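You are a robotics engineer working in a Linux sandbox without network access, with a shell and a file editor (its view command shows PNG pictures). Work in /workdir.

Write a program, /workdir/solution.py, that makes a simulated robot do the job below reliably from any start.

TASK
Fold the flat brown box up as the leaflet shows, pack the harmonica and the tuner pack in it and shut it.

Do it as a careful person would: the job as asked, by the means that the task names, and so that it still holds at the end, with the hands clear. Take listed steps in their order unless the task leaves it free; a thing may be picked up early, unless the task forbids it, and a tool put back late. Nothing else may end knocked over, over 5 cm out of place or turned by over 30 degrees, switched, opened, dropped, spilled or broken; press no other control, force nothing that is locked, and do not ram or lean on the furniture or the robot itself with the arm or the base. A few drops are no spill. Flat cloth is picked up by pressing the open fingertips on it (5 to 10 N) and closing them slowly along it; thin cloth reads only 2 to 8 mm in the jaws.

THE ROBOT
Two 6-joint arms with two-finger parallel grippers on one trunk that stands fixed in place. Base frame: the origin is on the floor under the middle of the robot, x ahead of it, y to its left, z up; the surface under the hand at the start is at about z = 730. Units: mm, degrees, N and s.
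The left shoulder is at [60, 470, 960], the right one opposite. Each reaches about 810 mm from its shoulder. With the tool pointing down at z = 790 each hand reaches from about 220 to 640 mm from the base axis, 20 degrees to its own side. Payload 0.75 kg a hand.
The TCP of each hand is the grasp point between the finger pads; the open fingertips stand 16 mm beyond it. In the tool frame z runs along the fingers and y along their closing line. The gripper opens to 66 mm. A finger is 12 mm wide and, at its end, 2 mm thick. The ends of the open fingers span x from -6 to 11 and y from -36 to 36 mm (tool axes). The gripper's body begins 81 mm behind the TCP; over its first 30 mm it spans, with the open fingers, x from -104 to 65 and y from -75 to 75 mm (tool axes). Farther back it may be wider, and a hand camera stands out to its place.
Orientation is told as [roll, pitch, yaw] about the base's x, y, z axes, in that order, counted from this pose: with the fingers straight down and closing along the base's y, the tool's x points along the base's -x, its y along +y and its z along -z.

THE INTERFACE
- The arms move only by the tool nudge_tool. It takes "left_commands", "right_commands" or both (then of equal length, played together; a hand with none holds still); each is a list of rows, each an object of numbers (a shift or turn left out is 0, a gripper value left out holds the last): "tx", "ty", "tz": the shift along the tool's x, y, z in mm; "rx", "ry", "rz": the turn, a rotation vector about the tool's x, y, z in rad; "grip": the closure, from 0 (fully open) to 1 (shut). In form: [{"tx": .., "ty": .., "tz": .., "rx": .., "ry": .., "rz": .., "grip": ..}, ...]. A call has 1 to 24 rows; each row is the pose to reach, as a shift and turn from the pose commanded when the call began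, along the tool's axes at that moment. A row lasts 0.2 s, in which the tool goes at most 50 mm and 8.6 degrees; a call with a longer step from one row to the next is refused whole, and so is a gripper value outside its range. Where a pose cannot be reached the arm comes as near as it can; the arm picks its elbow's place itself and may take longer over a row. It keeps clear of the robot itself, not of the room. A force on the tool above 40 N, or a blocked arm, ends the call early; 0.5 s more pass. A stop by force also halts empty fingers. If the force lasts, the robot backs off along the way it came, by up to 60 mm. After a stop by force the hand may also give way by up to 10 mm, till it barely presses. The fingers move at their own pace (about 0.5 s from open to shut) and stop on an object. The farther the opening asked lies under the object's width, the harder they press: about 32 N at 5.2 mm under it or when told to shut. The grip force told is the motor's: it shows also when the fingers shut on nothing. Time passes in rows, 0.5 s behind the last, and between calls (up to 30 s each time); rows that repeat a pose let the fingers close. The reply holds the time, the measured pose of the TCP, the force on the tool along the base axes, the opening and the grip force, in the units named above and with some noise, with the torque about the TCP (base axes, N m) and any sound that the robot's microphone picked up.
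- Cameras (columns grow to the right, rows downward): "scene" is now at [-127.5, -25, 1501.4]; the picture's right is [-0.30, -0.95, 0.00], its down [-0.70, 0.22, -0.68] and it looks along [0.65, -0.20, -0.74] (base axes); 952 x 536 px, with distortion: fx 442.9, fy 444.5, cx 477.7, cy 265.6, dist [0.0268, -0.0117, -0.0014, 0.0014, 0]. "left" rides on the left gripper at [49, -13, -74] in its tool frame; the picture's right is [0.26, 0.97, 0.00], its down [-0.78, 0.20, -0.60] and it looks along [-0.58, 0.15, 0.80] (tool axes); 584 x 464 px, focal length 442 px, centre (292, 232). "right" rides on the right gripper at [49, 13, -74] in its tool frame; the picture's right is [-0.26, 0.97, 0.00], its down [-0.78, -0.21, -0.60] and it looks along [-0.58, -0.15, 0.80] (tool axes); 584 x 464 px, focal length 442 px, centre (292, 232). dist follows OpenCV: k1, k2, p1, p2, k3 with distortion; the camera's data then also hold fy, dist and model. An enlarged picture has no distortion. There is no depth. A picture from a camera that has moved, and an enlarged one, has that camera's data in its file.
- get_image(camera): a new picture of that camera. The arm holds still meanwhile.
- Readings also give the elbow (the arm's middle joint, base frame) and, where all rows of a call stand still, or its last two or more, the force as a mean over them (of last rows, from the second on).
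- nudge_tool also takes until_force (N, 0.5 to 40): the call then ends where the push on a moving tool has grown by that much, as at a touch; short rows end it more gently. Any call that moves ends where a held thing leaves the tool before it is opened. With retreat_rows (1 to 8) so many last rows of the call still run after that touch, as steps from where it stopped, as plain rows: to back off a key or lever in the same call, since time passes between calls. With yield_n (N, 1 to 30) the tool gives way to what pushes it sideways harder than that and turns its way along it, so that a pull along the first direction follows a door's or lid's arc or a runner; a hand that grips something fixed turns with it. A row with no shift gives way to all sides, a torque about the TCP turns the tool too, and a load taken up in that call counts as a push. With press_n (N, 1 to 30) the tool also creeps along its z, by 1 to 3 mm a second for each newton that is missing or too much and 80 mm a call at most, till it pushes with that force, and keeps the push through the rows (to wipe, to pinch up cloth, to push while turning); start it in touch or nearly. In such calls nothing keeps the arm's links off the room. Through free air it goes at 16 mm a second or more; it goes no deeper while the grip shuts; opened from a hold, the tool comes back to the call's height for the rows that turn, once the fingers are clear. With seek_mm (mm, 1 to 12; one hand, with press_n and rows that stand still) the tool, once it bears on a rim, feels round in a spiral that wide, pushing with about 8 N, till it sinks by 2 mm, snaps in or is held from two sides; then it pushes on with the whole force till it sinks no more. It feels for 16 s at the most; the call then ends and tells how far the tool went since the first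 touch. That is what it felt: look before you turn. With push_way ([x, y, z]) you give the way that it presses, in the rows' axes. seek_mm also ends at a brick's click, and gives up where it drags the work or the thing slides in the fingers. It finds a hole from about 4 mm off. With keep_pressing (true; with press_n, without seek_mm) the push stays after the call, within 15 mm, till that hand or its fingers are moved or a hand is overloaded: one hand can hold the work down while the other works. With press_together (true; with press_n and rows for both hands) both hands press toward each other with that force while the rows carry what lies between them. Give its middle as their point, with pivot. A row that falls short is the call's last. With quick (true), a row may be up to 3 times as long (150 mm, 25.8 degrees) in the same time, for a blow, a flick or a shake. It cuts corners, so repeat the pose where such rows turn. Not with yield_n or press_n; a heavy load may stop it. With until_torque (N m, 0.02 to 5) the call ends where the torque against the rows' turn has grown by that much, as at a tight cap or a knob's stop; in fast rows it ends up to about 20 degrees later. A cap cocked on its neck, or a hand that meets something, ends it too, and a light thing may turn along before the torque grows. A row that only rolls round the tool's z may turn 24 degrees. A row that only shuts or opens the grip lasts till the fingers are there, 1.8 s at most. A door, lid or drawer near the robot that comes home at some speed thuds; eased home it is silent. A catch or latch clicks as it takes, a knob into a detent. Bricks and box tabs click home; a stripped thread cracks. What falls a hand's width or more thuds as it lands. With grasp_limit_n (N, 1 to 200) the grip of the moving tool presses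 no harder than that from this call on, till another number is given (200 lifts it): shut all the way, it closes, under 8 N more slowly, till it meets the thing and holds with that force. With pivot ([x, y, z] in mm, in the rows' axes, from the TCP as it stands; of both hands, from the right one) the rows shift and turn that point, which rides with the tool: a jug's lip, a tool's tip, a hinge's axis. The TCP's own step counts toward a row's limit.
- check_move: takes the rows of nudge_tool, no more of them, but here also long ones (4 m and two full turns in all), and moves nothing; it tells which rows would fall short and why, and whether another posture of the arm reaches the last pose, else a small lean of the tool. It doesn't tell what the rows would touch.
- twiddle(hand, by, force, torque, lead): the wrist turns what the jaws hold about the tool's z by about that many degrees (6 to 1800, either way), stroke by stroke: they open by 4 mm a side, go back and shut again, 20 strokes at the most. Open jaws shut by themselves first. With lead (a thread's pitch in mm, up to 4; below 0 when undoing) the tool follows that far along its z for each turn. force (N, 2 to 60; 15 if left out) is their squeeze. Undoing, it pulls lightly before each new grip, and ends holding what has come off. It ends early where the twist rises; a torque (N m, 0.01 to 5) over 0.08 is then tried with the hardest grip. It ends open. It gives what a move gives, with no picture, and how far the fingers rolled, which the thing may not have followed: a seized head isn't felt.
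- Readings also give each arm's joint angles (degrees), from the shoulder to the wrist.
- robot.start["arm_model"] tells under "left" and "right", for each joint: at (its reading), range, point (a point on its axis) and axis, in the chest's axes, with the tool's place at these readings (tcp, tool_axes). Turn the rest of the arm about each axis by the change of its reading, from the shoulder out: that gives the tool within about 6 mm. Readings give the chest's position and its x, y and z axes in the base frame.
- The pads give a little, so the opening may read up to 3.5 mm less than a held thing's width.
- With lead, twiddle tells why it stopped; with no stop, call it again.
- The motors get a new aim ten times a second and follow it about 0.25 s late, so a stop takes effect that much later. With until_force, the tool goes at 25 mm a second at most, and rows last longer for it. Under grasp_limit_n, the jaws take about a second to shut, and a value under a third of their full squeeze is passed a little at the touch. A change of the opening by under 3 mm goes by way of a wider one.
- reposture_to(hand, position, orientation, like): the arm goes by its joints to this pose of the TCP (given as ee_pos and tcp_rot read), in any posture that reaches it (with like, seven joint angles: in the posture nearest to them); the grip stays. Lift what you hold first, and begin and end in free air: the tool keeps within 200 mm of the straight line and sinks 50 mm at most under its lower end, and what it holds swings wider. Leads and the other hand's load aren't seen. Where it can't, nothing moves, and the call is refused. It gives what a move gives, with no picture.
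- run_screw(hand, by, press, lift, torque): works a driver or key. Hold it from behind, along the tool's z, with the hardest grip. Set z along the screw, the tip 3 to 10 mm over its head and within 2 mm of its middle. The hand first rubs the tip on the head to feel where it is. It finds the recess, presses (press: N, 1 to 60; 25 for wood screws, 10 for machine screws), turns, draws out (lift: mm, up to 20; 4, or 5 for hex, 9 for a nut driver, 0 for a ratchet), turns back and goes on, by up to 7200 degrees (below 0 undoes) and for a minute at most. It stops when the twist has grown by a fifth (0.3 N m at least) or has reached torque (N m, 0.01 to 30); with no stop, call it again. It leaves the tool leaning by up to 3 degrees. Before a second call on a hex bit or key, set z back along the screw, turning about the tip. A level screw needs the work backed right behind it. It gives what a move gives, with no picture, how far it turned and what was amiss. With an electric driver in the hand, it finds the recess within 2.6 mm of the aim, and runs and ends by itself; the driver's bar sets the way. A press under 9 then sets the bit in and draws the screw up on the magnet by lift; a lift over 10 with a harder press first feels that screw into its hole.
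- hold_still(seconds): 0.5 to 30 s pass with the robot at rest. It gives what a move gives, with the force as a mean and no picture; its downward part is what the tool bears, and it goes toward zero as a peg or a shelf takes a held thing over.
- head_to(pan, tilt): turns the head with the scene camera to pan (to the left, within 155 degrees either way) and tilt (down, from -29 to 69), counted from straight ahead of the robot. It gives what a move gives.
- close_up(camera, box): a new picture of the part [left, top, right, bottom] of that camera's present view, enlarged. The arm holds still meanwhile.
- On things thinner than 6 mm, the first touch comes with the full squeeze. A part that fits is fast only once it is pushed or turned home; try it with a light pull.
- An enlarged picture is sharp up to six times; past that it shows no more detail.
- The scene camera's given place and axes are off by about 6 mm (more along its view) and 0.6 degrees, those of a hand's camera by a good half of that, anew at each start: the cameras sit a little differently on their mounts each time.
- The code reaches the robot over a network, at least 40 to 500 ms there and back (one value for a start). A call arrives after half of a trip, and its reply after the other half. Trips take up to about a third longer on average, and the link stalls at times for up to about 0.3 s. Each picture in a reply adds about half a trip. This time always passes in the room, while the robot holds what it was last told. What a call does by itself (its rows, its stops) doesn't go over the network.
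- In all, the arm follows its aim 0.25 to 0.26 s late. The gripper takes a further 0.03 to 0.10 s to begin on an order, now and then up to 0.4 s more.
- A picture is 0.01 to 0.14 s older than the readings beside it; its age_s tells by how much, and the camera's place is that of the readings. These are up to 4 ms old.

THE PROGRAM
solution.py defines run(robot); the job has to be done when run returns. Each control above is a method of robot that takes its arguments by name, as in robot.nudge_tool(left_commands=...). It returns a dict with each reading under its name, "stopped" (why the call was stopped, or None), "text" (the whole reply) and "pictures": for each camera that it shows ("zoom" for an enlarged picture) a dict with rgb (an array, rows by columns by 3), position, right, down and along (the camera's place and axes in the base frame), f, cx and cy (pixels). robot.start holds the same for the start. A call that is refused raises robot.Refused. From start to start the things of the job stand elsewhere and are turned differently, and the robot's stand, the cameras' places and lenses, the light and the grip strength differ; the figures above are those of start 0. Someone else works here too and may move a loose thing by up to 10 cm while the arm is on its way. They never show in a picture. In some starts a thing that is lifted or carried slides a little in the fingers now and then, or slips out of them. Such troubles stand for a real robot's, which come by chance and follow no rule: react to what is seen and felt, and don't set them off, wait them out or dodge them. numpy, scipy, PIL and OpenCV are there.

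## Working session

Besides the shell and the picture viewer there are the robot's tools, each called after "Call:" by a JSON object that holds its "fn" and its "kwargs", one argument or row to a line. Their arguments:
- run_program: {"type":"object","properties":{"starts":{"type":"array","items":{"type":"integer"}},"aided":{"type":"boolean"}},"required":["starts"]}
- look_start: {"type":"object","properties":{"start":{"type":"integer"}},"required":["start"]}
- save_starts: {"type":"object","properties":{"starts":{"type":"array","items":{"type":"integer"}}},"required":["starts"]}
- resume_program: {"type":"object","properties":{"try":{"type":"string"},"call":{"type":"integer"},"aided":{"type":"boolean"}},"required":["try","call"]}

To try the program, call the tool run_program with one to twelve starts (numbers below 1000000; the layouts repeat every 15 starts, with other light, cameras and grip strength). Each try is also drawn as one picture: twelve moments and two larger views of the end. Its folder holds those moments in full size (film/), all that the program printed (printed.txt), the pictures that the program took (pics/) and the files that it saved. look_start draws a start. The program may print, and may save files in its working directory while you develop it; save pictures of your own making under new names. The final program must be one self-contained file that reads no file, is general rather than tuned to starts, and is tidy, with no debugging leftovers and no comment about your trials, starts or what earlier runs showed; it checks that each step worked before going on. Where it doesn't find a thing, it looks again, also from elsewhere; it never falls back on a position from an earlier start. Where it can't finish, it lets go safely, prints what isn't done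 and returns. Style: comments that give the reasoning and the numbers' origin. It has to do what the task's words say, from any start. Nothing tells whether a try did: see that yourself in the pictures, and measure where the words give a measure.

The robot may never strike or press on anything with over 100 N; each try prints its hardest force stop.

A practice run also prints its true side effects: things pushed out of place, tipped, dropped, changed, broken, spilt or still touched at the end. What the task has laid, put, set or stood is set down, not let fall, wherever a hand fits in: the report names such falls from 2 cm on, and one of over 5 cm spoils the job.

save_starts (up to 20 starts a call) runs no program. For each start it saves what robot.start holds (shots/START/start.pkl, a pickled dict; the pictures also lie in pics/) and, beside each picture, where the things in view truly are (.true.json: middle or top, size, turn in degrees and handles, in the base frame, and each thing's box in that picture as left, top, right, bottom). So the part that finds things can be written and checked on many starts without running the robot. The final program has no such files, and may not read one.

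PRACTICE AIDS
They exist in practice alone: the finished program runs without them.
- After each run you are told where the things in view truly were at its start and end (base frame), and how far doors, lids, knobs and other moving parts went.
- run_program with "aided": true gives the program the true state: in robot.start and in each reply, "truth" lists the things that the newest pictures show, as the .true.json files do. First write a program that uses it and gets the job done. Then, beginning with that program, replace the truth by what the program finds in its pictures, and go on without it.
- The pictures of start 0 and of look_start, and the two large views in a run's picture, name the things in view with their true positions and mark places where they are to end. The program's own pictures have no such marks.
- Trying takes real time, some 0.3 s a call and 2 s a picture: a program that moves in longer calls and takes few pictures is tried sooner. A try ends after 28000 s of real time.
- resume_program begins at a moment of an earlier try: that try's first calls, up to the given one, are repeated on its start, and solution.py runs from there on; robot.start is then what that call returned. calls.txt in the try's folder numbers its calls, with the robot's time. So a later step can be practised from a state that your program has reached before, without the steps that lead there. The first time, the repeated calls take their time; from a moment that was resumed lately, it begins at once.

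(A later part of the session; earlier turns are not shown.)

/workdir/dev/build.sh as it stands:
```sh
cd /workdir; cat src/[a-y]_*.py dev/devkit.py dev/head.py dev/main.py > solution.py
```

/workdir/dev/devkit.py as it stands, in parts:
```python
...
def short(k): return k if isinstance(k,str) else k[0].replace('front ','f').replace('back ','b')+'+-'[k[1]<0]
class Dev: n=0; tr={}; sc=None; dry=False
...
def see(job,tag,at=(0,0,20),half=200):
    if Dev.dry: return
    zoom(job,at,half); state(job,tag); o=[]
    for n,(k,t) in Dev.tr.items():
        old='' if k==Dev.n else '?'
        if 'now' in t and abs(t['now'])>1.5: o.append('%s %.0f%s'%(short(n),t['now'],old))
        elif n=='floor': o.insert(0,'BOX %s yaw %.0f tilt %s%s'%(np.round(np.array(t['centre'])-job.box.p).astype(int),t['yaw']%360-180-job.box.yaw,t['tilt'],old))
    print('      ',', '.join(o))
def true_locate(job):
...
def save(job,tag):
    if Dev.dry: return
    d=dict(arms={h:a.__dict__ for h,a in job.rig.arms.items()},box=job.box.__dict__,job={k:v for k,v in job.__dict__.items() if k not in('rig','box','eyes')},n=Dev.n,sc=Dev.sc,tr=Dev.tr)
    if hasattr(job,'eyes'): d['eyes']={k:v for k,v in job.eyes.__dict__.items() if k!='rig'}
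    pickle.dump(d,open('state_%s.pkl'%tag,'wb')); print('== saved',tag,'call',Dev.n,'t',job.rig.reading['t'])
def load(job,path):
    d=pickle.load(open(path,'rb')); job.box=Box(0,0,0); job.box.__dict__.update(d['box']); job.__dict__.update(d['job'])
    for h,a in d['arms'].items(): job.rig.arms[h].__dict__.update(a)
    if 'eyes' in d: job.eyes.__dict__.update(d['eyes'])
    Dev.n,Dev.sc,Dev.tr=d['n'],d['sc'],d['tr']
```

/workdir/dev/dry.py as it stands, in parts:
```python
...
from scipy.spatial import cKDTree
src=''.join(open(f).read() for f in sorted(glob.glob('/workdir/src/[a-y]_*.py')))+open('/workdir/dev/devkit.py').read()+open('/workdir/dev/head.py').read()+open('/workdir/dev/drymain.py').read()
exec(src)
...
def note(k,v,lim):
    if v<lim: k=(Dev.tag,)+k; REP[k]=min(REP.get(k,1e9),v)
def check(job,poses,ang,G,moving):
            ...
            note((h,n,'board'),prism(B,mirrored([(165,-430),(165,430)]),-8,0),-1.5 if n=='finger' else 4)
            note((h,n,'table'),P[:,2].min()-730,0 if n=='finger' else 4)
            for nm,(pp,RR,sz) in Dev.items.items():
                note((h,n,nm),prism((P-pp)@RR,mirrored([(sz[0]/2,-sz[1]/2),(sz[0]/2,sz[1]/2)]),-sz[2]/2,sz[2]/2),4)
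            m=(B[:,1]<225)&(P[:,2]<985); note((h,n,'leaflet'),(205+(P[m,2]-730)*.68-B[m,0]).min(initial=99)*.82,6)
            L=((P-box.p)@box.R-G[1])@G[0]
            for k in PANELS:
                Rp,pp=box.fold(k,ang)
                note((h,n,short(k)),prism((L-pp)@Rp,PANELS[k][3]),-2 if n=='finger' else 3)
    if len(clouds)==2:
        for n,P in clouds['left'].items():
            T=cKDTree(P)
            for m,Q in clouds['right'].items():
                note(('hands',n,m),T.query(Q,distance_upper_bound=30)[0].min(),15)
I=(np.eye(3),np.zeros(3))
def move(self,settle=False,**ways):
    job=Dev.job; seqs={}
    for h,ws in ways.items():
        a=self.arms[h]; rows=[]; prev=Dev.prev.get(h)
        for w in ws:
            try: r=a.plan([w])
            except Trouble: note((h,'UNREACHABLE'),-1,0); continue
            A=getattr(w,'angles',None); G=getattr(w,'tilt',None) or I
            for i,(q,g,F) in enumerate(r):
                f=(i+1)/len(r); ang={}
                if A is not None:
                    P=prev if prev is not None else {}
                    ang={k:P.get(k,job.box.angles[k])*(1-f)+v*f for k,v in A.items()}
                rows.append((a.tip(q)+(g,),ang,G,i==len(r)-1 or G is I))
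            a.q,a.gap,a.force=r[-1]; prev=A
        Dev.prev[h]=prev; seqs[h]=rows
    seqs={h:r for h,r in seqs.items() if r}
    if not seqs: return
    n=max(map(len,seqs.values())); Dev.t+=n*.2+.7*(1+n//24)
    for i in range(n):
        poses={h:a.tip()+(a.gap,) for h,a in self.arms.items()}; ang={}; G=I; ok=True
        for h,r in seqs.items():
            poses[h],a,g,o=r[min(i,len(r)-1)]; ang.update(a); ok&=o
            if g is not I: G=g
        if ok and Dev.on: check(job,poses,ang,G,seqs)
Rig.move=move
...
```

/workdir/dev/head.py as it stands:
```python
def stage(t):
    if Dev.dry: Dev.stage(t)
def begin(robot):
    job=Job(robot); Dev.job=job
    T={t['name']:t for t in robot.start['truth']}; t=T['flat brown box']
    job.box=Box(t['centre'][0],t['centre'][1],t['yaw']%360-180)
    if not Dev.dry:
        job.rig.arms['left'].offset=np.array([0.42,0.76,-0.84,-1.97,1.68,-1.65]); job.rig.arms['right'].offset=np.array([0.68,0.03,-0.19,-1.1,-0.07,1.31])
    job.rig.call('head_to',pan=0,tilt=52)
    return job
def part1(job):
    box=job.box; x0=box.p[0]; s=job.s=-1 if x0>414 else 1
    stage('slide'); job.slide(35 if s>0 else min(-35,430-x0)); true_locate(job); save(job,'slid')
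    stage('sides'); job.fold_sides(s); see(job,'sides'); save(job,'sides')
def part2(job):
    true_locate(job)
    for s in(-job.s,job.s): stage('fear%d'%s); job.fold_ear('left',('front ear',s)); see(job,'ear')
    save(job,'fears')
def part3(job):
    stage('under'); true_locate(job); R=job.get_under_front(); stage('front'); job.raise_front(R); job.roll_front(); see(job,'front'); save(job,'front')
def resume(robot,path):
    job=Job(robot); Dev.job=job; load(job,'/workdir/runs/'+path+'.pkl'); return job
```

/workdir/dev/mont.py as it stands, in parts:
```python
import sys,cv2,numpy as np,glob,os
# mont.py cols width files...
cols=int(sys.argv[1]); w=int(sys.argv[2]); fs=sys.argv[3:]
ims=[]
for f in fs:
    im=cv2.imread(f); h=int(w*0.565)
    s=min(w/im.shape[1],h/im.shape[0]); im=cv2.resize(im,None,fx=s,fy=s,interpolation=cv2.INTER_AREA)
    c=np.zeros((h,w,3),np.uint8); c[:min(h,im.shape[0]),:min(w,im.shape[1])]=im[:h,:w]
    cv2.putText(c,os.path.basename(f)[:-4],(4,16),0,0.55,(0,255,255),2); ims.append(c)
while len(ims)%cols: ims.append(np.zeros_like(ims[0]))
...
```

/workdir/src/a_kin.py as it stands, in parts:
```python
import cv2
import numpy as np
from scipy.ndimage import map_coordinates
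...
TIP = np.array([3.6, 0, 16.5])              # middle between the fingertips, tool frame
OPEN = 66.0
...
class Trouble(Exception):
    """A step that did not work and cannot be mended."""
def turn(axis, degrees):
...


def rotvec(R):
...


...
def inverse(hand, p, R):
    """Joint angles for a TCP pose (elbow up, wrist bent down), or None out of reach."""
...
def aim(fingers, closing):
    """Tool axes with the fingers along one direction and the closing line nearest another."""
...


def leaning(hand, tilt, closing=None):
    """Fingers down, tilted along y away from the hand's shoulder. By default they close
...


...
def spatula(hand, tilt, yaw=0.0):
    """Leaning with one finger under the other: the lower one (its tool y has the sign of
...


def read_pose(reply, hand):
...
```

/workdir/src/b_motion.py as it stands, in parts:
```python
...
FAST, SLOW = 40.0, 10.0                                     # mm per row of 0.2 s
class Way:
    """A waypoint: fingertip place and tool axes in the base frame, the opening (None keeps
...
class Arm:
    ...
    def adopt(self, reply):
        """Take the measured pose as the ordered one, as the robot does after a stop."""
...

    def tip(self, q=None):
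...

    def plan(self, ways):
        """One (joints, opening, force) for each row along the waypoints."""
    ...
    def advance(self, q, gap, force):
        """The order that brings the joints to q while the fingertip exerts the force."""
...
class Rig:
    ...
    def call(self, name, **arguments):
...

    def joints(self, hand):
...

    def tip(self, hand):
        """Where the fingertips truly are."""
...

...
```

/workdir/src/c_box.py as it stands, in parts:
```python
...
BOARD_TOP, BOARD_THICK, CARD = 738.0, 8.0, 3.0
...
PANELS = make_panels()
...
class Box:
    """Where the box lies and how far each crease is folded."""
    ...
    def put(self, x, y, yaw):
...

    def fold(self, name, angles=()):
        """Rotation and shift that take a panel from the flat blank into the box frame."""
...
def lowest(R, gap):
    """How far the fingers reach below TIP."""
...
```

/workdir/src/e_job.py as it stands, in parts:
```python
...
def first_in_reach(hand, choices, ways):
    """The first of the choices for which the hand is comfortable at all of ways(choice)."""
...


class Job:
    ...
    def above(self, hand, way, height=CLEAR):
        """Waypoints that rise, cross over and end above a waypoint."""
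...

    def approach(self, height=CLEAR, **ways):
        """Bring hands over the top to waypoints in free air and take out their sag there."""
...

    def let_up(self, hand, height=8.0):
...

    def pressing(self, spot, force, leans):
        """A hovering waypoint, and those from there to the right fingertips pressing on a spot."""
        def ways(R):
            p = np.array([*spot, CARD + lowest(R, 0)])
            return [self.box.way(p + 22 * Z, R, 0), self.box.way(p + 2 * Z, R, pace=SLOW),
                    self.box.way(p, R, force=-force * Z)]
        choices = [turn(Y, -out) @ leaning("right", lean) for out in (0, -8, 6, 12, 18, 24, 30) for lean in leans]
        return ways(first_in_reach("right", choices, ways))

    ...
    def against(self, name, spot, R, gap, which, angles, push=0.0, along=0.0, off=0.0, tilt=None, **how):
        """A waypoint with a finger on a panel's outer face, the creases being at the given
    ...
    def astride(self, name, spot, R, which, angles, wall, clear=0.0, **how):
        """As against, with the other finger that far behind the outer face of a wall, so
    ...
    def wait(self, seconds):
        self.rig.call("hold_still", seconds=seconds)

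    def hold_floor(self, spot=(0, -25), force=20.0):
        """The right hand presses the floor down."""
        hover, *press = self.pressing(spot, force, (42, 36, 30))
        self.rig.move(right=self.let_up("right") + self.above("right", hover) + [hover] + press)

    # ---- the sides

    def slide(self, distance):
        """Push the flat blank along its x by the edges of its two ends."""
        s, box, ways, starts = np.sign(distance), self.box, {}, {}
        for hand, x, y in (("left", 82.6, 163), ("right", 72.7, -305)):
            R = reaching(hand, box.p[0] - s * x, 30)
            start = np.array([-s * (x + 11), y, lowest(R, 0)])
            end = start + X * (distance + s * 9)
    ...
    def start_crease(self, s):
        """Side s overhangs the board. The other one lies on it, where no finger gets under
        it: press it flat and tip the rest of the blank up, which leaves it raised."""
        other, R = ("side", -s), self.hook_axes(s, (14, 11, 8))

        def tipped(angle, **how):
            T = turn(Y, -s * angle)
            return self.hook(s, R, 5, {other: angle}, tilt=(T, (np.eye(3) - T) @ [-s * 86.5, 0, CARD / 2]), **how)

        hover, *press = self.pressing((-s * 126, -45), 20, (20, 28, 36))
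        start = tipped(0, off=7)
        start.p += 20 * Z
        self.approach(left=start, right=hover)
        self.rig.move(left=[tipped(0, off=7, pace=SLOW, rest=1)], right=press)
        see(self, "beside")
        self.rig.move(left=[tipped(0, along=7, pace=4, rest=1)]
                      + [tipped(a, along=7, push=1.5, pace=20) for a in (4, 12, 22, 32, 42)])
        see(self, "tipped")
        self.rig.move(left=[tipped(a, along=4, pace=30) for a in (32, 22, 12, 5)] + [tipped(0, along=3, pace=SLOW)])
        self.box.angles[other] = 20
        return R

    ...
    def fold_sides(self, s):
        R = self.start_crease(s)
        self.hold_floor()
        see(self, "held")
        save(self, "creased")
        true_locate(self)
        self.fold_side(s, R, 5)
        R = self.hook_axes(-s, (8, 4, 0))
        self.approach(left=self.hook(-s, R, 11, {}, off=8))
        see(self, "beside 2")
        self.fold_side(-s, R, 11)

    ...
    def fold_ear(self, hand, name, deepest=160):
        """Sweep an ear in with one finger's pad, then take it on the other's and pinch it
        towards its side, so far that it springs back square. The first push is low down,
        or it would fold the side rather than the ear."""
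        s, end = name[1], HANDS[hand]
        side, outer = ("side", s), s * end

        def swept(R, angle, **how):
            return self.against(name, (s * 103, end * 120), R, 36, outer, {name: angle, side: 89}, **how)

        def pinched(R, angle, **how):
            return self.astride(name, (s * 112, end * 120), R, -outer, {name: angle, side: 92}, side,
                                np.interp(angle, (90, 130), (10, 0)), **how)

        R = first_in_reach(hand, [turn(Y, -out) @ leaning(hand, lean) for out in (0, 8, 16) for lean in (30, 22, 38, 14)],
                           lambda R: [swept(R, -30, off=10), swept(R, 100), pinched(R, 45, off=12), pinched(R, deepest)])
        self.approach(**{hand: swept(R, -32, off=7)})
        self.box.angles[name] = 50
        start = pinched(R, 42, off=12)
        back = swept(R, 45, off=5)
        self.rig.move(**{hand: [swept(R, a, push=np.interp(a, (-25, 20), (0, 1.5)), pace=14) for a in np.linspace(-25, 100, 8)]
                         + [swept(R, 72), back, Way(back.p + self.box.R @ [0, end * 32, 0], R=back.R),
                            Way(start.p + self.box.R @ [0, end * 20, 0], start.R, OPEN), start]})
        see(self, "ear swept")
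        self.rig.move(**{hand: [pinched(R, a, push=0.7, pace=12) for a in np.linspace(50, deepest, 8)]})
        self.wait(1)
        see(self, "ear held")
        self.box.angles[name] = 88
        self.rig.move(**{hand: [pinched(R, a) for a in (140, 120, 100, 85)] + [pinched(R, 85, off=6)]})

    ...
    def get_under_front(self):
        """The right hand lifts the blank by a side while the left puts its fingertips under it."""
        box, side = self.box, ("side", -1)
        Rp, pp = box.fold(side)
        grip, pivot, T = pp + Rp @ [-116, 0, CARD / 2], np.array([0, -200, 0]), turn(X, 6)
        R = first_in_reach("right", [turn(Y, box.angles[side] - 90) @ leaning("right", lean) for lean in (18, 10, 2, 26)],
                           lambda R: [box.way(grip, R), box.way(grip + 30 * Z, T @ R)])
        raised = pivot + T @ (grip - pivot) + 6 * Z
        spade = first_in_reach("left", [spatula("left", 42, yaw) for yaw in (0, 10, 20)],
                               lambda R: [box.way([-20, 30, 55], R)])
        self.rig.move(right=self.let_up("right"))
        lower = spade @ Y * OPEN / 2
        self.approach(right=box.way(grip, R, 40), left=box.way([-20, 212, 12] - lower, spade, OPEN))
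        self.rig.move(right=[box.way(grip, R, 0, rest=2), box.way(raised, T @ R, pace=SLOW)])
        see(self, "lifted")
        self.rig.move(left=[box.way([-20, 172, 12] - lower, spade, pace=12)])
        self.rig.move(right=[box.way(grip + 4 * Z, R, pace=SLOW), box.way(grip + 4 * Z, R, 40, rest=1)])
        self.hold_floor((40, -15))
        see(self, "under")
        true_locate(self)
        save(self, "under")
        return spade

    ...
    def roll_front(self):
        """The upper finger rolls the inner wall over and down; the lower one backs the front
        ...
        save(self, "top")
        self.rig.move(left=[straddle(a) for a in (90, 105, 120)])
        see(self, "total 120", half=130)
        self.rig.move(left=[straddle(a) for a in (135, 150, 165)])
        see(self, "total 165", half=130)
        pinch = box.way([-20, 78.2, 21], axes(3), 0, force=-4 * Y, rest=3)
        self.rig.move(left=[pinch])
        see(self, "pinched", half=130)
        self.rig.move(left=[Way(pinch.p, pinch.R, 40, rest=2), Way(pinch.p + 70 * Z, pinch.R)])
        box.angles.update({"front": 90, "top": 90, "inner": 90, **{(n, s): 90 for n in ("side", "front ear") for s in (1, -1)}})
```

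View /workdir/pics/m.png

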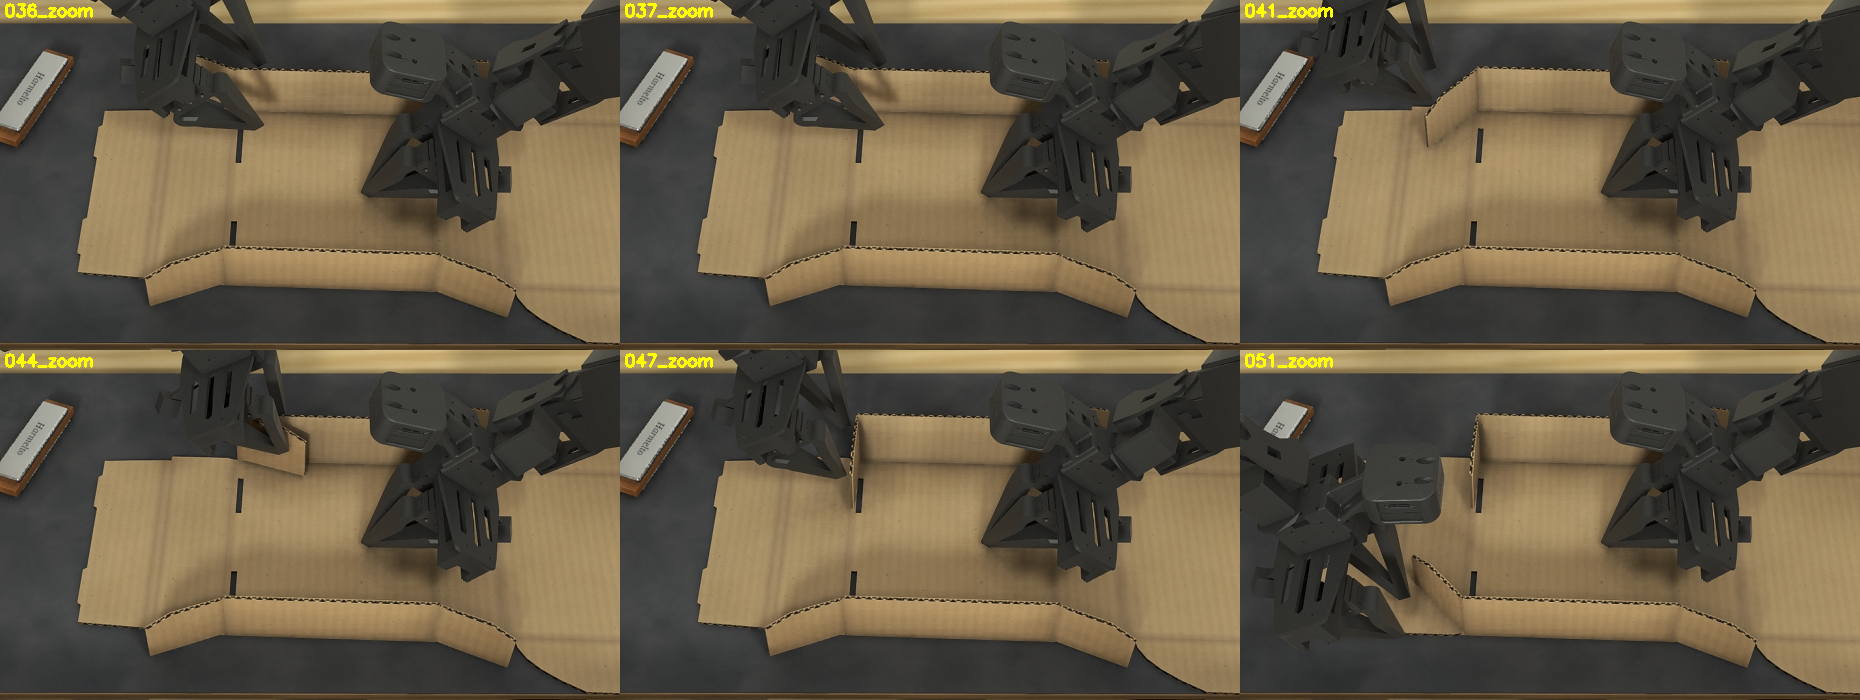

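```bash
cd /workdir && python3 - <<'E'
s=open('src/b_motion.py').read()
a=s.index("    def move(self")
s=s[:a]+'''    def move(self, settle=False, carrying=False, **ways):
        """Play the waypoints given for each hand together. With settle the hands end in
        free air, and what they fall short by there is added to later orders."""
        plans = {hand: self.arms[hand].plan(w) for hand, w in ways.items()}
        rows = [{hand: self.arms[hand].advance(*plan[min(i, len(plan) - 1)]) for hand, plan in plans.items()}
                for i in range(max(map(len, plans.values())))]
        while rows:
            rows = self.divided(rows)
            stop = self.send(rows[:24])
            if not stop:
                rows = rows[24:]
                continue
            # The robot takes card that slides between the open fingers for a lost load.
            row = re.search(r"row (\\d+).*held thing left", stop)
            if row and not carrying:
                rows = rows[int(row.group(1)) - (len(rows) > 1 and int(row.group(1)) > 1):]
                continue
            for hand in plans:
                self.arms[hand].adopt(self.reading)
            raise Trouble(stop)
        if settle:
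            for hand in plans:
                arm = self.arms[hand]
                arm.sag = arm.sag + 0.8 * (arm.q - self.joints(hand))

    def divided(self, rows):
        """The rows with steps put in where one would exceed the 50 mm or 8.6 degrees allowed."""
        last, out = {hand: self.arms[hand].order for hand in rows[0]}, []
        for new in rows:
            shift = {hand: new[hand][0] - last[hand][0] for hand in new}
            spun = {hand: rotvec(last[hand][1].T @ new[hand][1]) for hand in new}
            n = 1 + int(max(max(np.linalg.norm(shift[hand]) / 49, np.degrees(np.linalg.norm(spun[hand])) / 8.4)
                            for hand in new))
            out += [{hand: (last[hand][0] + shift[hand] * f,
                            last[hand][1] @ Rotation.from_rotvec(spun[hand] * f).as_matrix(), new[hand][2])
                     for hand in new} for f in np.arange(1, n + 1) / n]
            last = new
        return out

    def send(self, rows):
        """One call of the robot; returns why it was stopped, if it was."""
        commands = {}
        for hand in rows[0]:
            p0, R0 = self.arms[hand].order
            commands[hand + "_commands"] = [
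                dict(zip(("tx", "ty", "tz", "rx", "ry", "rz", "grip"),
                         map(float, np.r_[R0.T @ (p - p0), rotvec(R0.T @ R), np.clip(1 - gap / OPEN, 0, 1)])))
                for p, R, gap in (row[hand] for row in rows)]
        reply = self.call("nudge_tool", **commands)
        for hand in rows[0]:
            self.arms[hand].order = read_pose(reply, hand) if reply["stopped"] else rows[-1][hand][:2]
        return reply["stopped"]
'''
open('src/b_motion.py','w').write(s)
s=open('src/a_kin.py').read()
s=s.replace("import cv2\n","import re\n\nimport cv2\n",1)
open('src/a_kin.py','w').write(s)

s=open('src/e_job.py').read()
s=s.replace('''    def pressing(self, spot, force, leans):
        """A hovering waypoint, and those from there to the right fingertips pressing on a spot."""''','''    def pressing(self, hand, spot, force, leans):
        """A hovering waypoint, and those from there to the shut fingertips pressing on a spot."""''')
s=s.replace('''@ leaning("right", lean) for out in (0, -8, 6, 12, 18, 24, 30) for lean in leans]
        return ways(first_in_reach("right", choices, ways))''','''@ leaning(hand, lean) for out in (0, -8, 6, 12, 18, 24, 30) for lean in leans]
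        return ways(first_in_reach(hand, choices, ways))''')
a=s.index("    def hold_floor"); b=s.index("    # ---- the sides")
s=s[:a]+'''    def hold_floor(self, hand, spot, leans):
        hover, *press = self.pressing(hand, spot, 20, leans)
        self.rig.move(**{hand: self.let_up(hand) + self.above(hand, hover) + [hover] + press})

'''+s[b:]
s=s.replace('self.pressing((-s * 126, -45)','self.pressing("right", (-s * 126, -45)')
s=s.replace('self.hold_floor()','self.hold_floor("right", (0, -25), (42, 36, 30))').replace('self.hold_floor((40, -15))','self.hold_floor("right", (40, -15), (42, 36, 30))')
s=s.replace('''        def pinched(R, angle, **how):
            return self.astride(name, (s * 112, end * 120), R, -outer, {name: angle, side: 92}, side,
                                np.interp(angle, (90, 130), (10, 0)), **how)
''','''        def pinched(R, angle, clear=0.0, **how):
            return self.astride(name, (s * 112, end * 120), R, -outer, {name: angle, side: 94}, side, clear, **how)
''')
s=s.replace("start = pinched(R, 42, off=12)","start = pinched(R, 42, 12, off=12)")
s=s.replace("[pinched(R, a, push=0.7, pace=12) for a in np.linspace(50, deepest, 8)]","[pinched(R, a, np.interp(a, (50, 100), (12, 0)), push=0.7, pace=12)\n                                for a in np.linspace(50, deepest, 8)]")
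s=s.replace("[pinched(R, a) for a in (140, 120, 100, 85)] + [pinched(R, 85, off=6)]","[pinched(R, a, pace=16) for a in (140, 120, 100, 85)] + [pinched(R, 85, 8, off=6)]")
a=s.index('        self.rig.move(left=[Way(pinch.p, pinch.R, 40, rest=2)')
s=s[:a]+'''        box.angles.update({"front": 90, "top": 90, "inner": 90, **{(n, s): 90 for n in ("side", "front ear") for s in (1, -1)}})
        self.rig.move(left=[Way(pinch.p, pinch.R, 30, rest=3)])
        see(self, "let go", half=130)
        save(self, "front")

    # ---- the back wall and the lid

    def hold_front(self, force):
        """The left hand, astride the finished front wall, grips it and presses it down."""
        R = self.rig.arms["left"].tip()[1]
        grip = Way(self.box.way([-20, 78.2, 24], R).p, R, 0, rest=2)
        self.rig.move(left=[Way(grip.p, R, 30), grip, Way(grip.p, R, force=-force * Z)])

    def on_flap(self, R, back, lid, flap=2, **how):
        return self.against("flap", (0, -305), R, OPEN, -1, {"back": back, "lid": lid, "flap": flap}, **how)

    def get_under_back(self, x):
        """The left hand tips the box up by its front wall and carries it to x, where both
        hands reach all of it. The right one puts its fingertips under the flap."""
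        box, spade = self.box, spatula("right", 42)
        p, R = self.rig.arms["left"].tip()
        grip, axes = box.R.T @ (p - box.p), box.R.T @ R
        box.put(x, box.p[1], 0)
        lower = -spade @ Y * OPEN / 2
        self.approach(right=box.way([0, -350, 45] - lower, spade, OPEN))
        self.rig.move(left=[Way(p, R), Way(p + 12 * Z, turn(X, -5) @ R, pace=5),
                            box.way(grip + 12 * Z, turn(X, -5) @ axes, pace=SLOW)],
                      right=[box.way([0, -348, 26] - lower, spade)])
        see(self, "tipped up", (0, -120, 0), 300)
        self.rig.move(right=[box.way([0, -325, 22] - lower, spade, pace=12), box.way([0, -305, 12] - lower, spade, pace=12)])
        self.rig.move(left=[box.way(grip + Z, axes, pace=5), box.way(grip, axes, 30, rest=2)])
        self.hold_floor("left", (0, -5), (30, 24, 36))
        see(self, "under flap", (0, -120, 0), 300)
        true_locate(self)
        save(self, "under_back")
        return spade

    def raise_back(self, spade):
        self.rig.move(right=[self.on_flap(spade, a, 7, push=1, pace=30) for a in np.linspace(8, 90, 8)]
                      + [self.on_flap(spade, 90, 14, push=1.5)])
        see(self, "back up", (0, -80, 100), 250)
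        self.rig.move(right=[self.on_flap(spade, a, 4) for a in (88, 74, 60, 48, 38)])
        self.box.angles.update(back=48, lid=4)
        see(self, "back rests", (0, -80, 100), 250)
        save(self, "back")

    def draw_out(self, hand, distance):
        """A waypoint that draws the fingers back along themselves."""
        p, R = self.rig.arms[hand].tip()
        return Way(p - distance * R[:, 2], R)

    def come_in(self, hand, way, distance):
        """Waypoints that rise along the fingers, cross over and come in along the fingers."""
        return [self.draw_out(hand, distance), Way(way.p - distance * way.R[:, 2], way.R, way.gap), way]

    def gripping(self, name, spot, axes, angles, gap=None, lead=0.0, **how):
        """A waypoint with a panel between the fingertips. The tool axes are those on the flat
        blank; they turn on by lead about the crease, which takes up the play of the pads."""
        Rp, pp = self.box.fold(name, angles)
        R = Rp @ turn(np.cross(PANELS[name][1], Z), lead) @ axes
        way = self.box.way(pp + Rp @ [*spot, CARD / 2], R, gap, **how)
        way.angles = angles
        return way

    def fold_wing(self, s):
        """The lid gives way to the least push, so the fingers have to fold the wing between
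        them: grip it and roll it over, then squeeze it flat on the lid."""
        box, wing, rest = self.box, ("wing", s), self.box.angles["back"]
        axes = aim([-s * 0.15, 1, 0], Z)

        def rolled(angle, gap=None, **how):
            return self.gripping(wing, (s * 112, -252), axes, {wing: angle}, gap, **how)

        def squeezed(angle, ahead=6, **how):
            angles = {wing: angle, "back": rest + ahead}
            roll = turn(np.cross(s * X, Z), -np.interp(angle, (60, 120), (40, 0)))
            R = box.fold("lid", angles)[0] @ roll @ axes
            return self.astride(wing, (s * 114, -250), R, 1, angles, "lid", **how)

        self.rig.move(settle=True, right=self.come_in("right", rolled(0, OPEN), 95))
        see(self, "at wing", (0, -150, 130), 200)
        self.rig.move(right=[rolled(0, 0, rest=2)] + [rolled(a, lead=8) for a in np.linspace(7, 112, 8)])
        see(self, "wing rolled", (0, -150, 130), 200)
        box.angles[wing] = 57
        self.rig.move(right=[rolled(a) for a in (95, 75, 58)] + [rolled(58, 40, rest=1)])
        self.rig.move(right=self.come_in("right", squeezed(50, -7, off=8), 90) + [squeezed(50, off=8, pace=SLOW)])
        see(self, "behind wing", (0, -150, 130), 200)
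        self.rig.move(right=[squeezed(a, push=1.5, pace=8) for a in np.linspace(60, 165, 8)] + [squeezed(172, push=1)])
        self.wait(4)
        see(self, "wing squeezed", (0, -150, 130), 200)
        box.angles[wing] = 97
        self.rig.move(right=[squeezed(a) for a in (155, 135, 115, 95)] + [squeezed(90, -2, off=6)])
        see(self, "wing", (0, -150, 130), 200)

    def fold_flap(self):
        """Grip the flap by its near end, the fingers along the crease, and roll it over."""
        axes = aim([1, 0.3, 0], Z)

        def rolled(angle, gap=None, **how):
            return self.gripping("flap", (-54, -316), axes, {"flap": angle}, gap, **how)

        start = rolled(0, OPEN)
        out = self.draw_out("right", 95)
        self.rig.move(settle=True, right=[out, Way(start.p - 50 * start.R[:, 2], start.R, OPEN), start])
        see(self, "at flap", (0, -150, 130), 250)
        self.rig.move(right=[rolled(0, 0, rest=2)] + [rolled(a, lead=8) for a in np.linspace(7, 105, 8)])
        see(self, "flap rolled", (0, -150, 130), 250)
        self.box.angles["flap"] = 54
        self.rig.move(right=[rolled(a) for a in (88, 70, 55)] + [rolled(55, 40, rest=1)])
        self.rig.move(right=[self.draw_out("right", 50)])
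'''
open('src/e_job.py','w').write(s)
s=open('dev/head.py').read()
s=s.replace("job.roll_front(); see(job,'front'); save(job,'front')","job.roll_front()")
s+='''def part4(job):
    stage('bear'); true_locate(job); job.hold_front(20); job.rig.move(right=job.let_up('right'))
    for s in(1,-1): stage('bear%d'%s); job.fold_ear('right',('back ear',s)); see(job,'ear')
    save(job,'bears')
def part5(job):
    stage('bunder'); true_locate(job); R=job.get_under_back(410); stage('back'); job.raise_back(R)
def part6(job):
    for s in(1,-1): stage('wing%d'%s); job.fold_wing(s); save(job,'wing%d'%s)
def part7(job):
    stage('flap'); job.fold_flap(); see(job,'flap',(0,-150,130),250); save(job,'flap')
'''
open('dev/head.py','w').write(s)
s=open('dev/dry.py').read()
s=s.replace("def move(self,settle=False,**ways)","def move(self,settle=False,carrying=False,**ways)")
s=s.replace("        if ok and Dev.on: check","        if not Dev.on: Dev.q={}\n        if ok and Dev.on: check")
open('dev/dry.py','w').write(s)
E
cat > dev/drymain.py <<'E'
def run(robot):
    job=begin(robot); part1(job); part2(job); part3(job); part4(job); part5(job); part6(job); part7(job)
E
Q=1 python3 dev/dry.py 0,9 bear,bunder,back,wing,flap
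```

```text
layout 0 time 222
   bear: L/finger/front -13, L/finger/inner -11, L/finger/fear- -3
   bear1: L/finger/front -13, L/finger/inner -11, L/finger/fear- -3, R/finger/bear+ -13
   bear-1: L/finger/front -13, L/finger/inner -11, L/finger/fear- -4, R/finger/bear- -13
   bunder: L/finger/front -13, L/finger/inner -11, L/finger/top -3, L/finger/fear- -3, L/cam/front 2, L/cam/top 1
   back: L/cam/front 2, L/cam/top 1
   flap: R/q4lo 11, R/jump -350, R/q5 -5, L/cam/front 2, L/cam/top 1, R/finger/flap -11, R/finger/wing- -6
      bear right [  35.   48.   84.   62.   38. -104.] [  35.   49.   85.   63.   38. -102.]
      bear1 right [ 23.  38.  73.  34.  38. -99.] [ 35.  49.  97.  58.  54. -78.]
      bear-1 right [  29.   16.   84.   35.   24. -113.] [ 46.  40. 126.  68.  49. -82.]
      bunder left [ 49.  42.  66.   2.  39. -62.] [52. 54. 74. 31. 68. 50.]
      bunder right [ -6.  19. 115.  45.  30. -93.] [ 40.  30. 122.  62.  57. -43.]
      back right [  2.   9.  86.  41.  52. -43.] [ 38.  25. 120.  59.  59.  19.]
      wing1 right [  -0.    3.   66.   31.   51. -116.] [ 22.  39. 114.  55.  86.  38.]
      wing-1 right [ -0. -22.  77.  32.  30. -96.] [ 33.  33. 147.  88.  82. 121.]
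      flap right [  12.  -30.  126. -161.   11. -180.] [ 81.  28. 163. 109.  86. 170.]
layout 9 time 222
   bear: L/finger/front -13, L/finger/inner -11, L/finger/fear- -3
   bear1: L/finger/front -13, L/finger/inner -11, L/finger/fear- -3, R/finger/bear+ -13
   bear-1: L/finger/front -13, L/finger/inner -11, L/finger/fear- -4, R/finger/bear- -13
   bunder: L/finger/front -13, L/finger/inner -11, L/finger/fear- -3, L/finger/top -3, L/cam/front 2, L/cam/top 1
   back: L/cam/front 2, L/cam/top 1
   flap: R/q4lo 3, R/jump -357, R/q5 -5, L/cam/front 2, L/cam/top 1, R/finger/flap -11, R/finger/wing- -6
      bear1 right [  36.   45.   50.   34.   28. -102.] [ 47.  62.  87.  58.  46. -64.]
      bear-1 right [ 42.  30.  70.  29.  24. -80.] [ 58.  49. 104.  47.  38. -54.]
      bunder left [ 37.  25.  98.   3.  33. -92.] [ 40.  39. 103.  48.  54.  38.]
      bunder right [ 16.  24.  89.  31.  32. -63.] [ 53.  37. 116.  71.  46. -32.]
      back right [ 23.  18.  49.  31.  42. -30.] [ 49.  41. 113.  67.  59.  40.]
      wing1 right [ 15.   8.  50.  27.  51. -96.] [ 37.  50. 104.  58.  82.  55.]
      wing-1 right [ 21.  -8.  66.  25.  19. -89.] [ 52.  41. 139. 104.  75. 142.]
      flap right [  40.   -9.   92. -115.    3. -180.] [ 84.  43. 141.  65.  90. 177.]
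```

```bash
cd /workdir && cat > /tmp/f.py <<'E'
import glob
exec(''.join(open(f).read() for f in sorted(glob.glob('/workdir/src/[a-y]_*.py'))))
np.set_printoptions(precision=0,suppress=True,linewidth=170)
j=Job.__new__(Job)
for y0 in(-57,115):
  j.box=Box(410,y0,0); j.box.angles.update(back=48,lid=4)
  for ty in (0.3,0.6):
    for sg in(1,-1):
        axes=aim([1,ty,0],sg*Z); print(y0,ty,sg)
        for a in(0,55,110):
            w=j.gripping('flap',(-54,-316),axes,{'flap':a}); print('   ',a,inverse('right',w.p-w.R@TIP,w.R),'wrist',w.p-216*w.R[:,2],'bracket',w.p-115*w.R[:,2]-110*w.R[:,0])
  axes=aim([0.15,1,0],Z)
  w=j.gripping(('wing',-1),(-112,-252),axes,{('wing',-1):0}); print(inverse('right',w.p-w.R@TIP,w.R))
E
python3 /tmp/f.py
```

```text
-57 0.3 1
    0 [  58.    2.  159. -127.   65. -156.] wrist [ 149. -324.  971.] bracket [ 277. -371. 1031.]
    55 [ 69.   7. 143. -96.  68. 131.] wrist [ 149. -242.  986.] bracket [ 277. -220. 1059.]
    110 [ 73.  26. 131. -89.  85.  84.] wrist [ 149. -182.  928.] bracket [ 277. -110.  951.]
-57 0.3 -1
    0 [  59.    4.  158. -126.   66.   25.] wrist [ 149. -324.  971.] bracket [ 214. -241.  865.]
    55 [ 69.   8. 144. -97.  68. -47.] wrist [ 149. -242.  986.] bracket [ 214. -281.  858.]
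    110 [ 73.  26. 132. -89.  85. -95.] wrist [ 149. -182.  928.] bracket [ 214. -310.  886.]
-57 0.6 1
    0 [  45.  -11.  159. -141.   38. -159.] wrist [ 171. -354. 1009.] bracket [ 314. -380. 1043.]
    55 [ 65.   1. 137. -79.  59. 111.] wrist [ 171. -228. 1033.] bracket [ 314. -215. 1073.]
    110 [ 72.  28. 119. -76.  88.  74.] wrist [ 171. -136.  943.] bracket [314. -95. 956.]
-57 0.6 -1
    0 [  47.  -10.  159. -140.   40.   22.] wrist [ 171. -354. 1009.] bracket [ 201. -264.  894.]
    55 [ 66.   2. 138. -79.  59. -67.] wrist [ 171. -228. 1033.] bracket [ 201. -270.  893.]
    110 [  72.   28.  121.  -75.   88. -105.] wrist [ 171. -136.  943.] bracket [ 201. -275.  897.]
[ 24.  -6. 144.  65.  33. -27.]
115 0.3 1
    0 [  74.   20.  126. -105.   64. -175.] wrist [ 149. -152.  971.] bracket [ 277. -199. 1031.]
    55 [ 77.  28. 106. -83.  74. 114.] wrist [149. -70. 986.] bracket [ 277.  -48. 1059.]
    110 [ 79.  44.  89. -83.  90.  60.] wrist [149. -10. 928.] bracket [277.  62. 951.]
115 0.3 -1
    0 [  75.   21.  125. -104.   65.    6.] wrist [ 149. -152.  971.] bracket [214. -69. 865.]
    55 [ 78.  29. 106. -84.  74. -65.] wrist [149. -70. 986.] bracket [ 214. -109.  858.]
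    110 [  79.   44.   91.  -83.   90. -118.] wrist [149. -10. 928.] bracket [ 214. -138.  886.]
115 0.6 1
    0 [  69.   11.  129. -107.   46. -179.] wrist [ 171. -182. 1009.] bracket [ 314. -208. 1043.]
    55 [ 75.  25.  99. -67.  70.  99.] wrist [ 171.  -56. 1033.] bracket [ 314.  -43. 1073.]
    110 [ 78.  50.  72. -73.  99.  51.] wrist [171.  36. 943.] bracket [314.  77. 956.]
115 0.6 -1
    0 [  69.   12.  129. -107.   46.    1.] wrist [ 171. -182. 1009.] bracket [201. -92. 894.]
    55 [ 75.  26. 100. -68.  70. -79.] wrist [ 171.  -56. 1033.] bracket [201. -98. 893.]
    110 [  78.   49.   75.  -72.   99. -128.] wrist [171.  36. 943.] bracket [ 201. -103.  897.]
[ 52.  11. 122.  54.  19.   7.]
```

```bash
cd /workdir && python3 - <<'E'
s=open('src/e_job.py').read()
a=s.index("    def fold_flap")
s=s[:a]+'''    def fold_flap(self):
        """Grip the flap from above and roll it over, laying the lid back to stay in reach."""
        rest = self.box.angles["back"]

        def rolled(angle, gap=None, **how):
            angles = {"flap": angle, "back": np.interp(angle, (40, 100), (rest, 30))}
            return self.gripping("flap", (-25, -312), aim(Y, Z), angles, gap, **how)

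        start = rolled(0, OPEN)
        self.rig.move(settle=True, right=[self.draw_out("right", 95), Way(start.p - 45 * start.R[:, 2], start.R, OPEN), start])
        see(self, "at flap", (0, -150, 130), 250)
        self.rig.move(right=[rolled(0, 0, rest=2)] + [rolled(a, lead=6) for a in np.linspace(7, 98, 8)])
        see(self, "flap rolled", (0, -150, 130), 250)
        self.box.angles["flap"] = 52
        self.rig.move(right=[rolled(a) for a in (84, 68, 52)] + [rolled(52, 40, rest=1)])
        self.rig.move(right=[self.draw_out("right", 40)])
'''
s=s.replace('self.hold_floor("left", (0, -5), (30, 24, 36))','self.hold_floor("left", (0, -15), (28, 22, 34))')
open('src/e_job.py','w').write(s)
s=open('dev/dry.py').read()
s=s.replace("                note((h,n,short(k)),prism","                if n=='finger' and gap<1 and (k in('front','inner','top','flap') or k[0] in('side','front ear','wing')) and pinch.get(h): continue\n                note((h,n,short(k)),prism")
s=s.replace("REP={}","REP={}; pinch={'left':1,'right':1}")
open('dev/dry.py','w').write(s)
E
python3 dev/dry.py 0,6,7,5 bear,bunder,back,wing,flap
cat > dev/main.py <<'E'
def run(robot):
    job=resume(robot,'025_start0/state_sides')
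    part2(job); part3(job); part4(job); part5(job); part6(job); part7(job)
E
sh dev/build.sh
```

```text
layout 0 time 220
   bear1: R/finger/bear+ -13
   bear-1: R/finger/bear- -13
   bunder: L/cam/front -0, L/cam/top -2, L/cam/inner 1
   back: L/cam/front -0, L/cam/top -2, L/cam/inner 1, L/d405/lid -9
   flap: L/cam/front -0, L/cam/top -2, L/cam/inner 1
TROUBLE sides a place is out of the left hand's reach
layout 6 time 36
layout 7 time 220
   bear1: R/finger/bear+ -13
   bear-1: R/finger/bear- -13
   bunder: L/cam/front -0, L/cam/top -2, L/cam/inner 1
   back: L/cam/front -0, L/cam/top -2, L/cam/inner 1, L/d405/lid -9
   flap: L/cam/front -0, L/cam/top -2, L/cam/inner 1, R/UNREACHABLE -1, R/reach 8, R/q4hi 5
layout 5 time 222
   bear1: R/finger/bear+ -13
   bear-1: R/finger/bear- -13
   bunder: L/cam/front -0, L/cam/top -2, L/cam/inner 1
   back: L/cam/front -0, L/cam/top -2, L/cam/inner 1, L/d405/lid -9
   flap: L/cam/front -0, L/cam/top -2, L/cam/inner 1
```

```bash
cd /workdir && python3 - <<'E'
s=open('src/e_job.py').read()
s=s.replace('self.hold_floor("left", (0, -15), (28, 22, 34))','self.hold_floor("left", (0, 14), (20, 16, 24), OPEN)')
s=s.replace("def pressing(self, hand, spot, force, leans):","def pressing(self, hand, spot, force, leans, gap=0):")
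s=s.replace("CARD + lowest(R, 0)])\n            return [self.box.way(p + 22 * Z, R, 0)","CARD + lowest(R, gap)])\n            return [self.box.way(p + 22 * Z, R, gap)")
s=s.replace("def hold_floor(self, hand, spot, leans):\n        hover, *press = self.pressing(hand, spot, 20, leans)","def hold_floor(self, hand, spot, leans, gap=0):\n        hover, *press = self.pressing(hand, spot, 20, leans, gap)")
s=s.replace("self.on_flap(spade, 90, 14, push=1.5)","self.on_flap(spade, 90, 10, push=1.5)")
s=s.replace("(s * 114, -250), R, 1","(s * 118, -250), R, 1")
open('src/e_job.py','w').write(s)
s=open('dev/head.py').read()
s=s.replace("get_under_back(410)","get_under_back(385)")
open('dev/head.py','w').write(s)
E
python3 dev/dry.py 0,7,5 bunder,back,wing,flap;sh dev/build.sh
```

```text
layout 0 time 221
layout 7 time 222
   flap: R/q4hi 0, R/reach 9
layout 5 time 221
```

Call:
{"fn": "resume_program", "kwargs": {
  "try": "025_start0",
  "call": 26,
  "aided": true
}}

```text
start 0: the program crashed; ended at 76 s after 13 calls; force stops 1, the hardest at 40 N; side effects: gear box right front ear is still touched; picture: runs/030_start0/film.png
truly, at the start (base frame, mm): flat brown box middle [451.0, -34.0, 739.0], turned -180.0 degrees; harmonica middle [517.0, 221.0, 748.0], turned 159.0 degrees; flat brown box inside top [451.0, -36.0, 741.0], turned -180.0 degrees; tuner pack middle [549.0, -430.0, 749.0], turned 180.0 degrees; flat brown box right lid wing middle [350.0, -249.0, 739.0], turned to 0.0 degrees (shut 90.0, open 0.0); flat brown box right back ear middle [339.0, -142.0, 739.0], turned to 0.0 degrees (shut 90.0, open 0.0); flat brown box lid middle [452.0, -245.0, 739.0], turned to 0.0 degrees (shut 90.0, open 0.0); flat brown box back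 wall middle [452.0, -142.0, 739.0], turned to -0.0 degrees (shut 90.0, open 0.0); black work board middle [452.0, -112.0, 734.0], turned -90.0 degrees; flat brown box right side middle [338.0, -34.0, 739.0], turned to -0.0 degrees (shut 90.0, open 0.0); flat brown box lid flap middle [453.0, -344.0, 739.0], turned to 0.0 degrees (shut 90.0, open 0.0); flat brown box left lid wing middle [555.0, -248.0, 739.0], turned to 0.0 degrees (shut 90.0, open 0.0); flat brown box left back ear middle [565.0, -141.0, 739.0], turned to 0.0 degrees (shut 90.0, open 0.0); flat brown box right front ear middle [338.0, 73.0, 739.0], turned to -0.0 degrees (shut 90.0, open 0.0); flat brown box left side middle [564.0, -33.0, 739.0], turned to -0.0 degrees (shut 90.0, open 0.0); flat brown box front wall middle [451.0, 74.0, 739.0], turned to -0.0 degrees (shut 90.0, open 0.0)
truly, at the end (base frame, mm): flat brown box middle [428.0, -50.0, 739.0], turned -178.0 degrees; harmonica middle [517.0, 221.0, 748.0], turned 159.0 degrees; flat brown box inside top [428.0, -52.0, 741.0], turned -178.0 degrees; tuner pack middle [549.0, -430.0, 749.0], turned 180.0 degrees; flat brown box right front ear middle [367.0, 34.0, 766.0], turned to 74.1 degrees (shut 90.0, open 0.0); black work board middle [452.0, -112.0, 734.0], turned -90.0 degrees; flat brown box front wall middle [425.0, 58.0, 740.0], turned to 0.1 degrees (shut 90.0, open 0.0); flat brown box back wall middle [432.0, -158.0, 739.0], turned to -0.0 degrees (shut 90.0, open 0.0); flat brown box wall top middle [424.0, 88.0, 740.0], turned to -0.1 degrees (shut 90.0, open 0.0); flat brown box right side middle [342.0, -53.0, 766.0], turned to 90.4 degrees (shut 90.0, open 0.0); flat brown box left side middle [515.0, -47.0, 766.0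], turned to 89.4 degrees (shut 90.0, open 0.0); flat brown box inner wall middle [423.0, 118.0, 740.0], turned to 0.0 degrees (shut 90.0, open 0.0); flat brown box left front ear middle [483.0, 32.0, 766.0], turned to 87.3 degrees (shut 90.0, open 0.0); flat brown box right back ear middle [335.0, -159.0, 766.0], turned to -21.3 degrees (shut 90.0, open 0.0); flat brown box left back ear middle [532.0, -151.0, 766.0], turned to -26.1 degrees (shut 90.0, open 0.0); flat brown box lid middle [436.0, -261.0, 739.0], turned to -0.0 degrees (shut 90.0, open 0.0)
truly, parts that move: flat brown box right lid wing turns from 90 (shut) to 0 (open) degrees: 0 at the start, 0 to 0 on the way, 0 at the end; flat brown box right back ear turns from 90 (shut) to 0 (open) degrees: 0 at the start, -21.3 to 0 on the way, -21.3 at the end; flat brown box lid turns from 90 (shut) to 0 (open) degrees: 0 at the start, -0.2 to 0 on the way, -0 at the end; flat brown box back wall turns from 90 (shut) to 0 (open) degrees: -0 at the start, -0 to 0.2 on the way, -0 at the end; flat brown box right side turns from 90 (shut) to 0 (open) degrees: -0 at the start, -0 to 90.4 on the way, 90.4 at the end; flat brown box lid flap turns from 90 (shut) to 0 (open) degrees: 0 at the start, 0 to 0 on the way, 0 at the end; flat brown box left lid wing turns from 90 (shut) to 0 (open) degrees: 0 at the start, 0 to 0 on the way, 0 at the end; flat brown box left back ear turns from 90 (shut) to 0 (open) degrees: 0 at the start, -26.1 to 0 on the way, -26.1 at the end
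30 61s ear swept: L[88 121 26] e[-2 -2 0] F[-4 2 1] g35 R[-2 -29  6] e[1 -3 -1] F[0 0 24] g0
       BOX [0 0 1] yaw -0 tilt 0, bear- -21, side- 89, wing+ 2?, bear+ -26, fear- -21, side+ 88, fear+ 49
33 65s ear held: L[80 41 28] e[3 1 2] F[-5 5 0] g19 R[-2 -29  6] e[1 -3 -1] F[0 0 22] g0
       BOX [0 0 1] yaw -0 tilt 0, bear- -21, side- 89, wing+ 2?, bear+ -26, fear- -21, side+ 85, fear+ 161
35 67s ear: L[69 89 24] e[-1 -5 0] F[4 -3 -1] g51 R[-2 -29  6] e[1 -3 -1] F[-1 -2 24] g0
       BOX [-1  0  1] yaw -0 tilt 0, bear- -21, side- 89, wing+ 2?, bear+ -26, fear- -21, side+ 90, fear+ 88
38 73s ear swept: L[-94 124 27] e[-4 1 1] F[-2 2 1] g35 R[-2 -29  6] e[1 -3 -1] F[0 1 24] g0
       BOX [-1  0  1] yaw -0 tilt 0, bear- -21, side- 88, wing+ 2?, bear+ -26, fear- 47, side+ 90, fear+ 88
STOP 39 stopped in row 9 (right hand): the force on the tool passed its limit at 40 N (the readings are from after the stop); the commanded pose is now the measured one
Traceback (most recent call last):
  File "solution.py", line 828, in run
    part2(job); part3(job); part4(job); part5(job); part6(job); part7(job)
    ~~~~~^^^^^
  File "solution.py", line 810, in part2
    for s in(-job.s,job.s): stage('fear%d'%s); job.fold_ear('left',('front ear',s)); see(job,'ear')
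                                               ~~~~~~~~~~~~^^^^^^^^^^^^^^^^^^^^^^^^
  File "solution.py", line 552, in fold_ear
    self.rig.move(**{hand: [pinched(R, a, np.interp(a, (50, 100), (12, 0)), push=0.7, pace=12)
    ~~~~~~~~~~~~~^^^^^^^^^^^^^^^^^^^^^^^^^^^^^^^^^^^^^^^^^^^^^^^^^^^^^^^^^^^^^^^^^^^^^^^^^^^^^
  File "solution.py", line 212, in move
    raise Trouble(stop)
<run_path>.Trouble: stopped in row 9 (right hand): the force on the tool passed its limit at 40 N (the readings are from after the stop); the commanded pose is now the measured one
```

```bash
cd /workdir && ls runs/030_start0/film runs/030_start0/pics | head -40; python3 dev/mont.py 2 800 $(ls runs/030_start0/pics/*.png | tail -1) $(ls runs/030_start0/film/*.png | tail -3)
```

```text
runs/030_start0/film:
00_54s.png
01_54s.png
02_61s.png
03_61s.png
04_61s.png
05_67s.png
06_67s.png
07_73s.png
08_73s.png
09_73s.png
10_76s.png
11_76s.png

runs/030_start0/pics:
036_zoom.json
036_zoom.png
037_zoom.json
037_zoom.png
041_zoom.json
041_zoom.png
044_zoom.json
044_zoom.png
047_zoom.json
047_zoom.png
051_zoom.json
051_zoom.png
```

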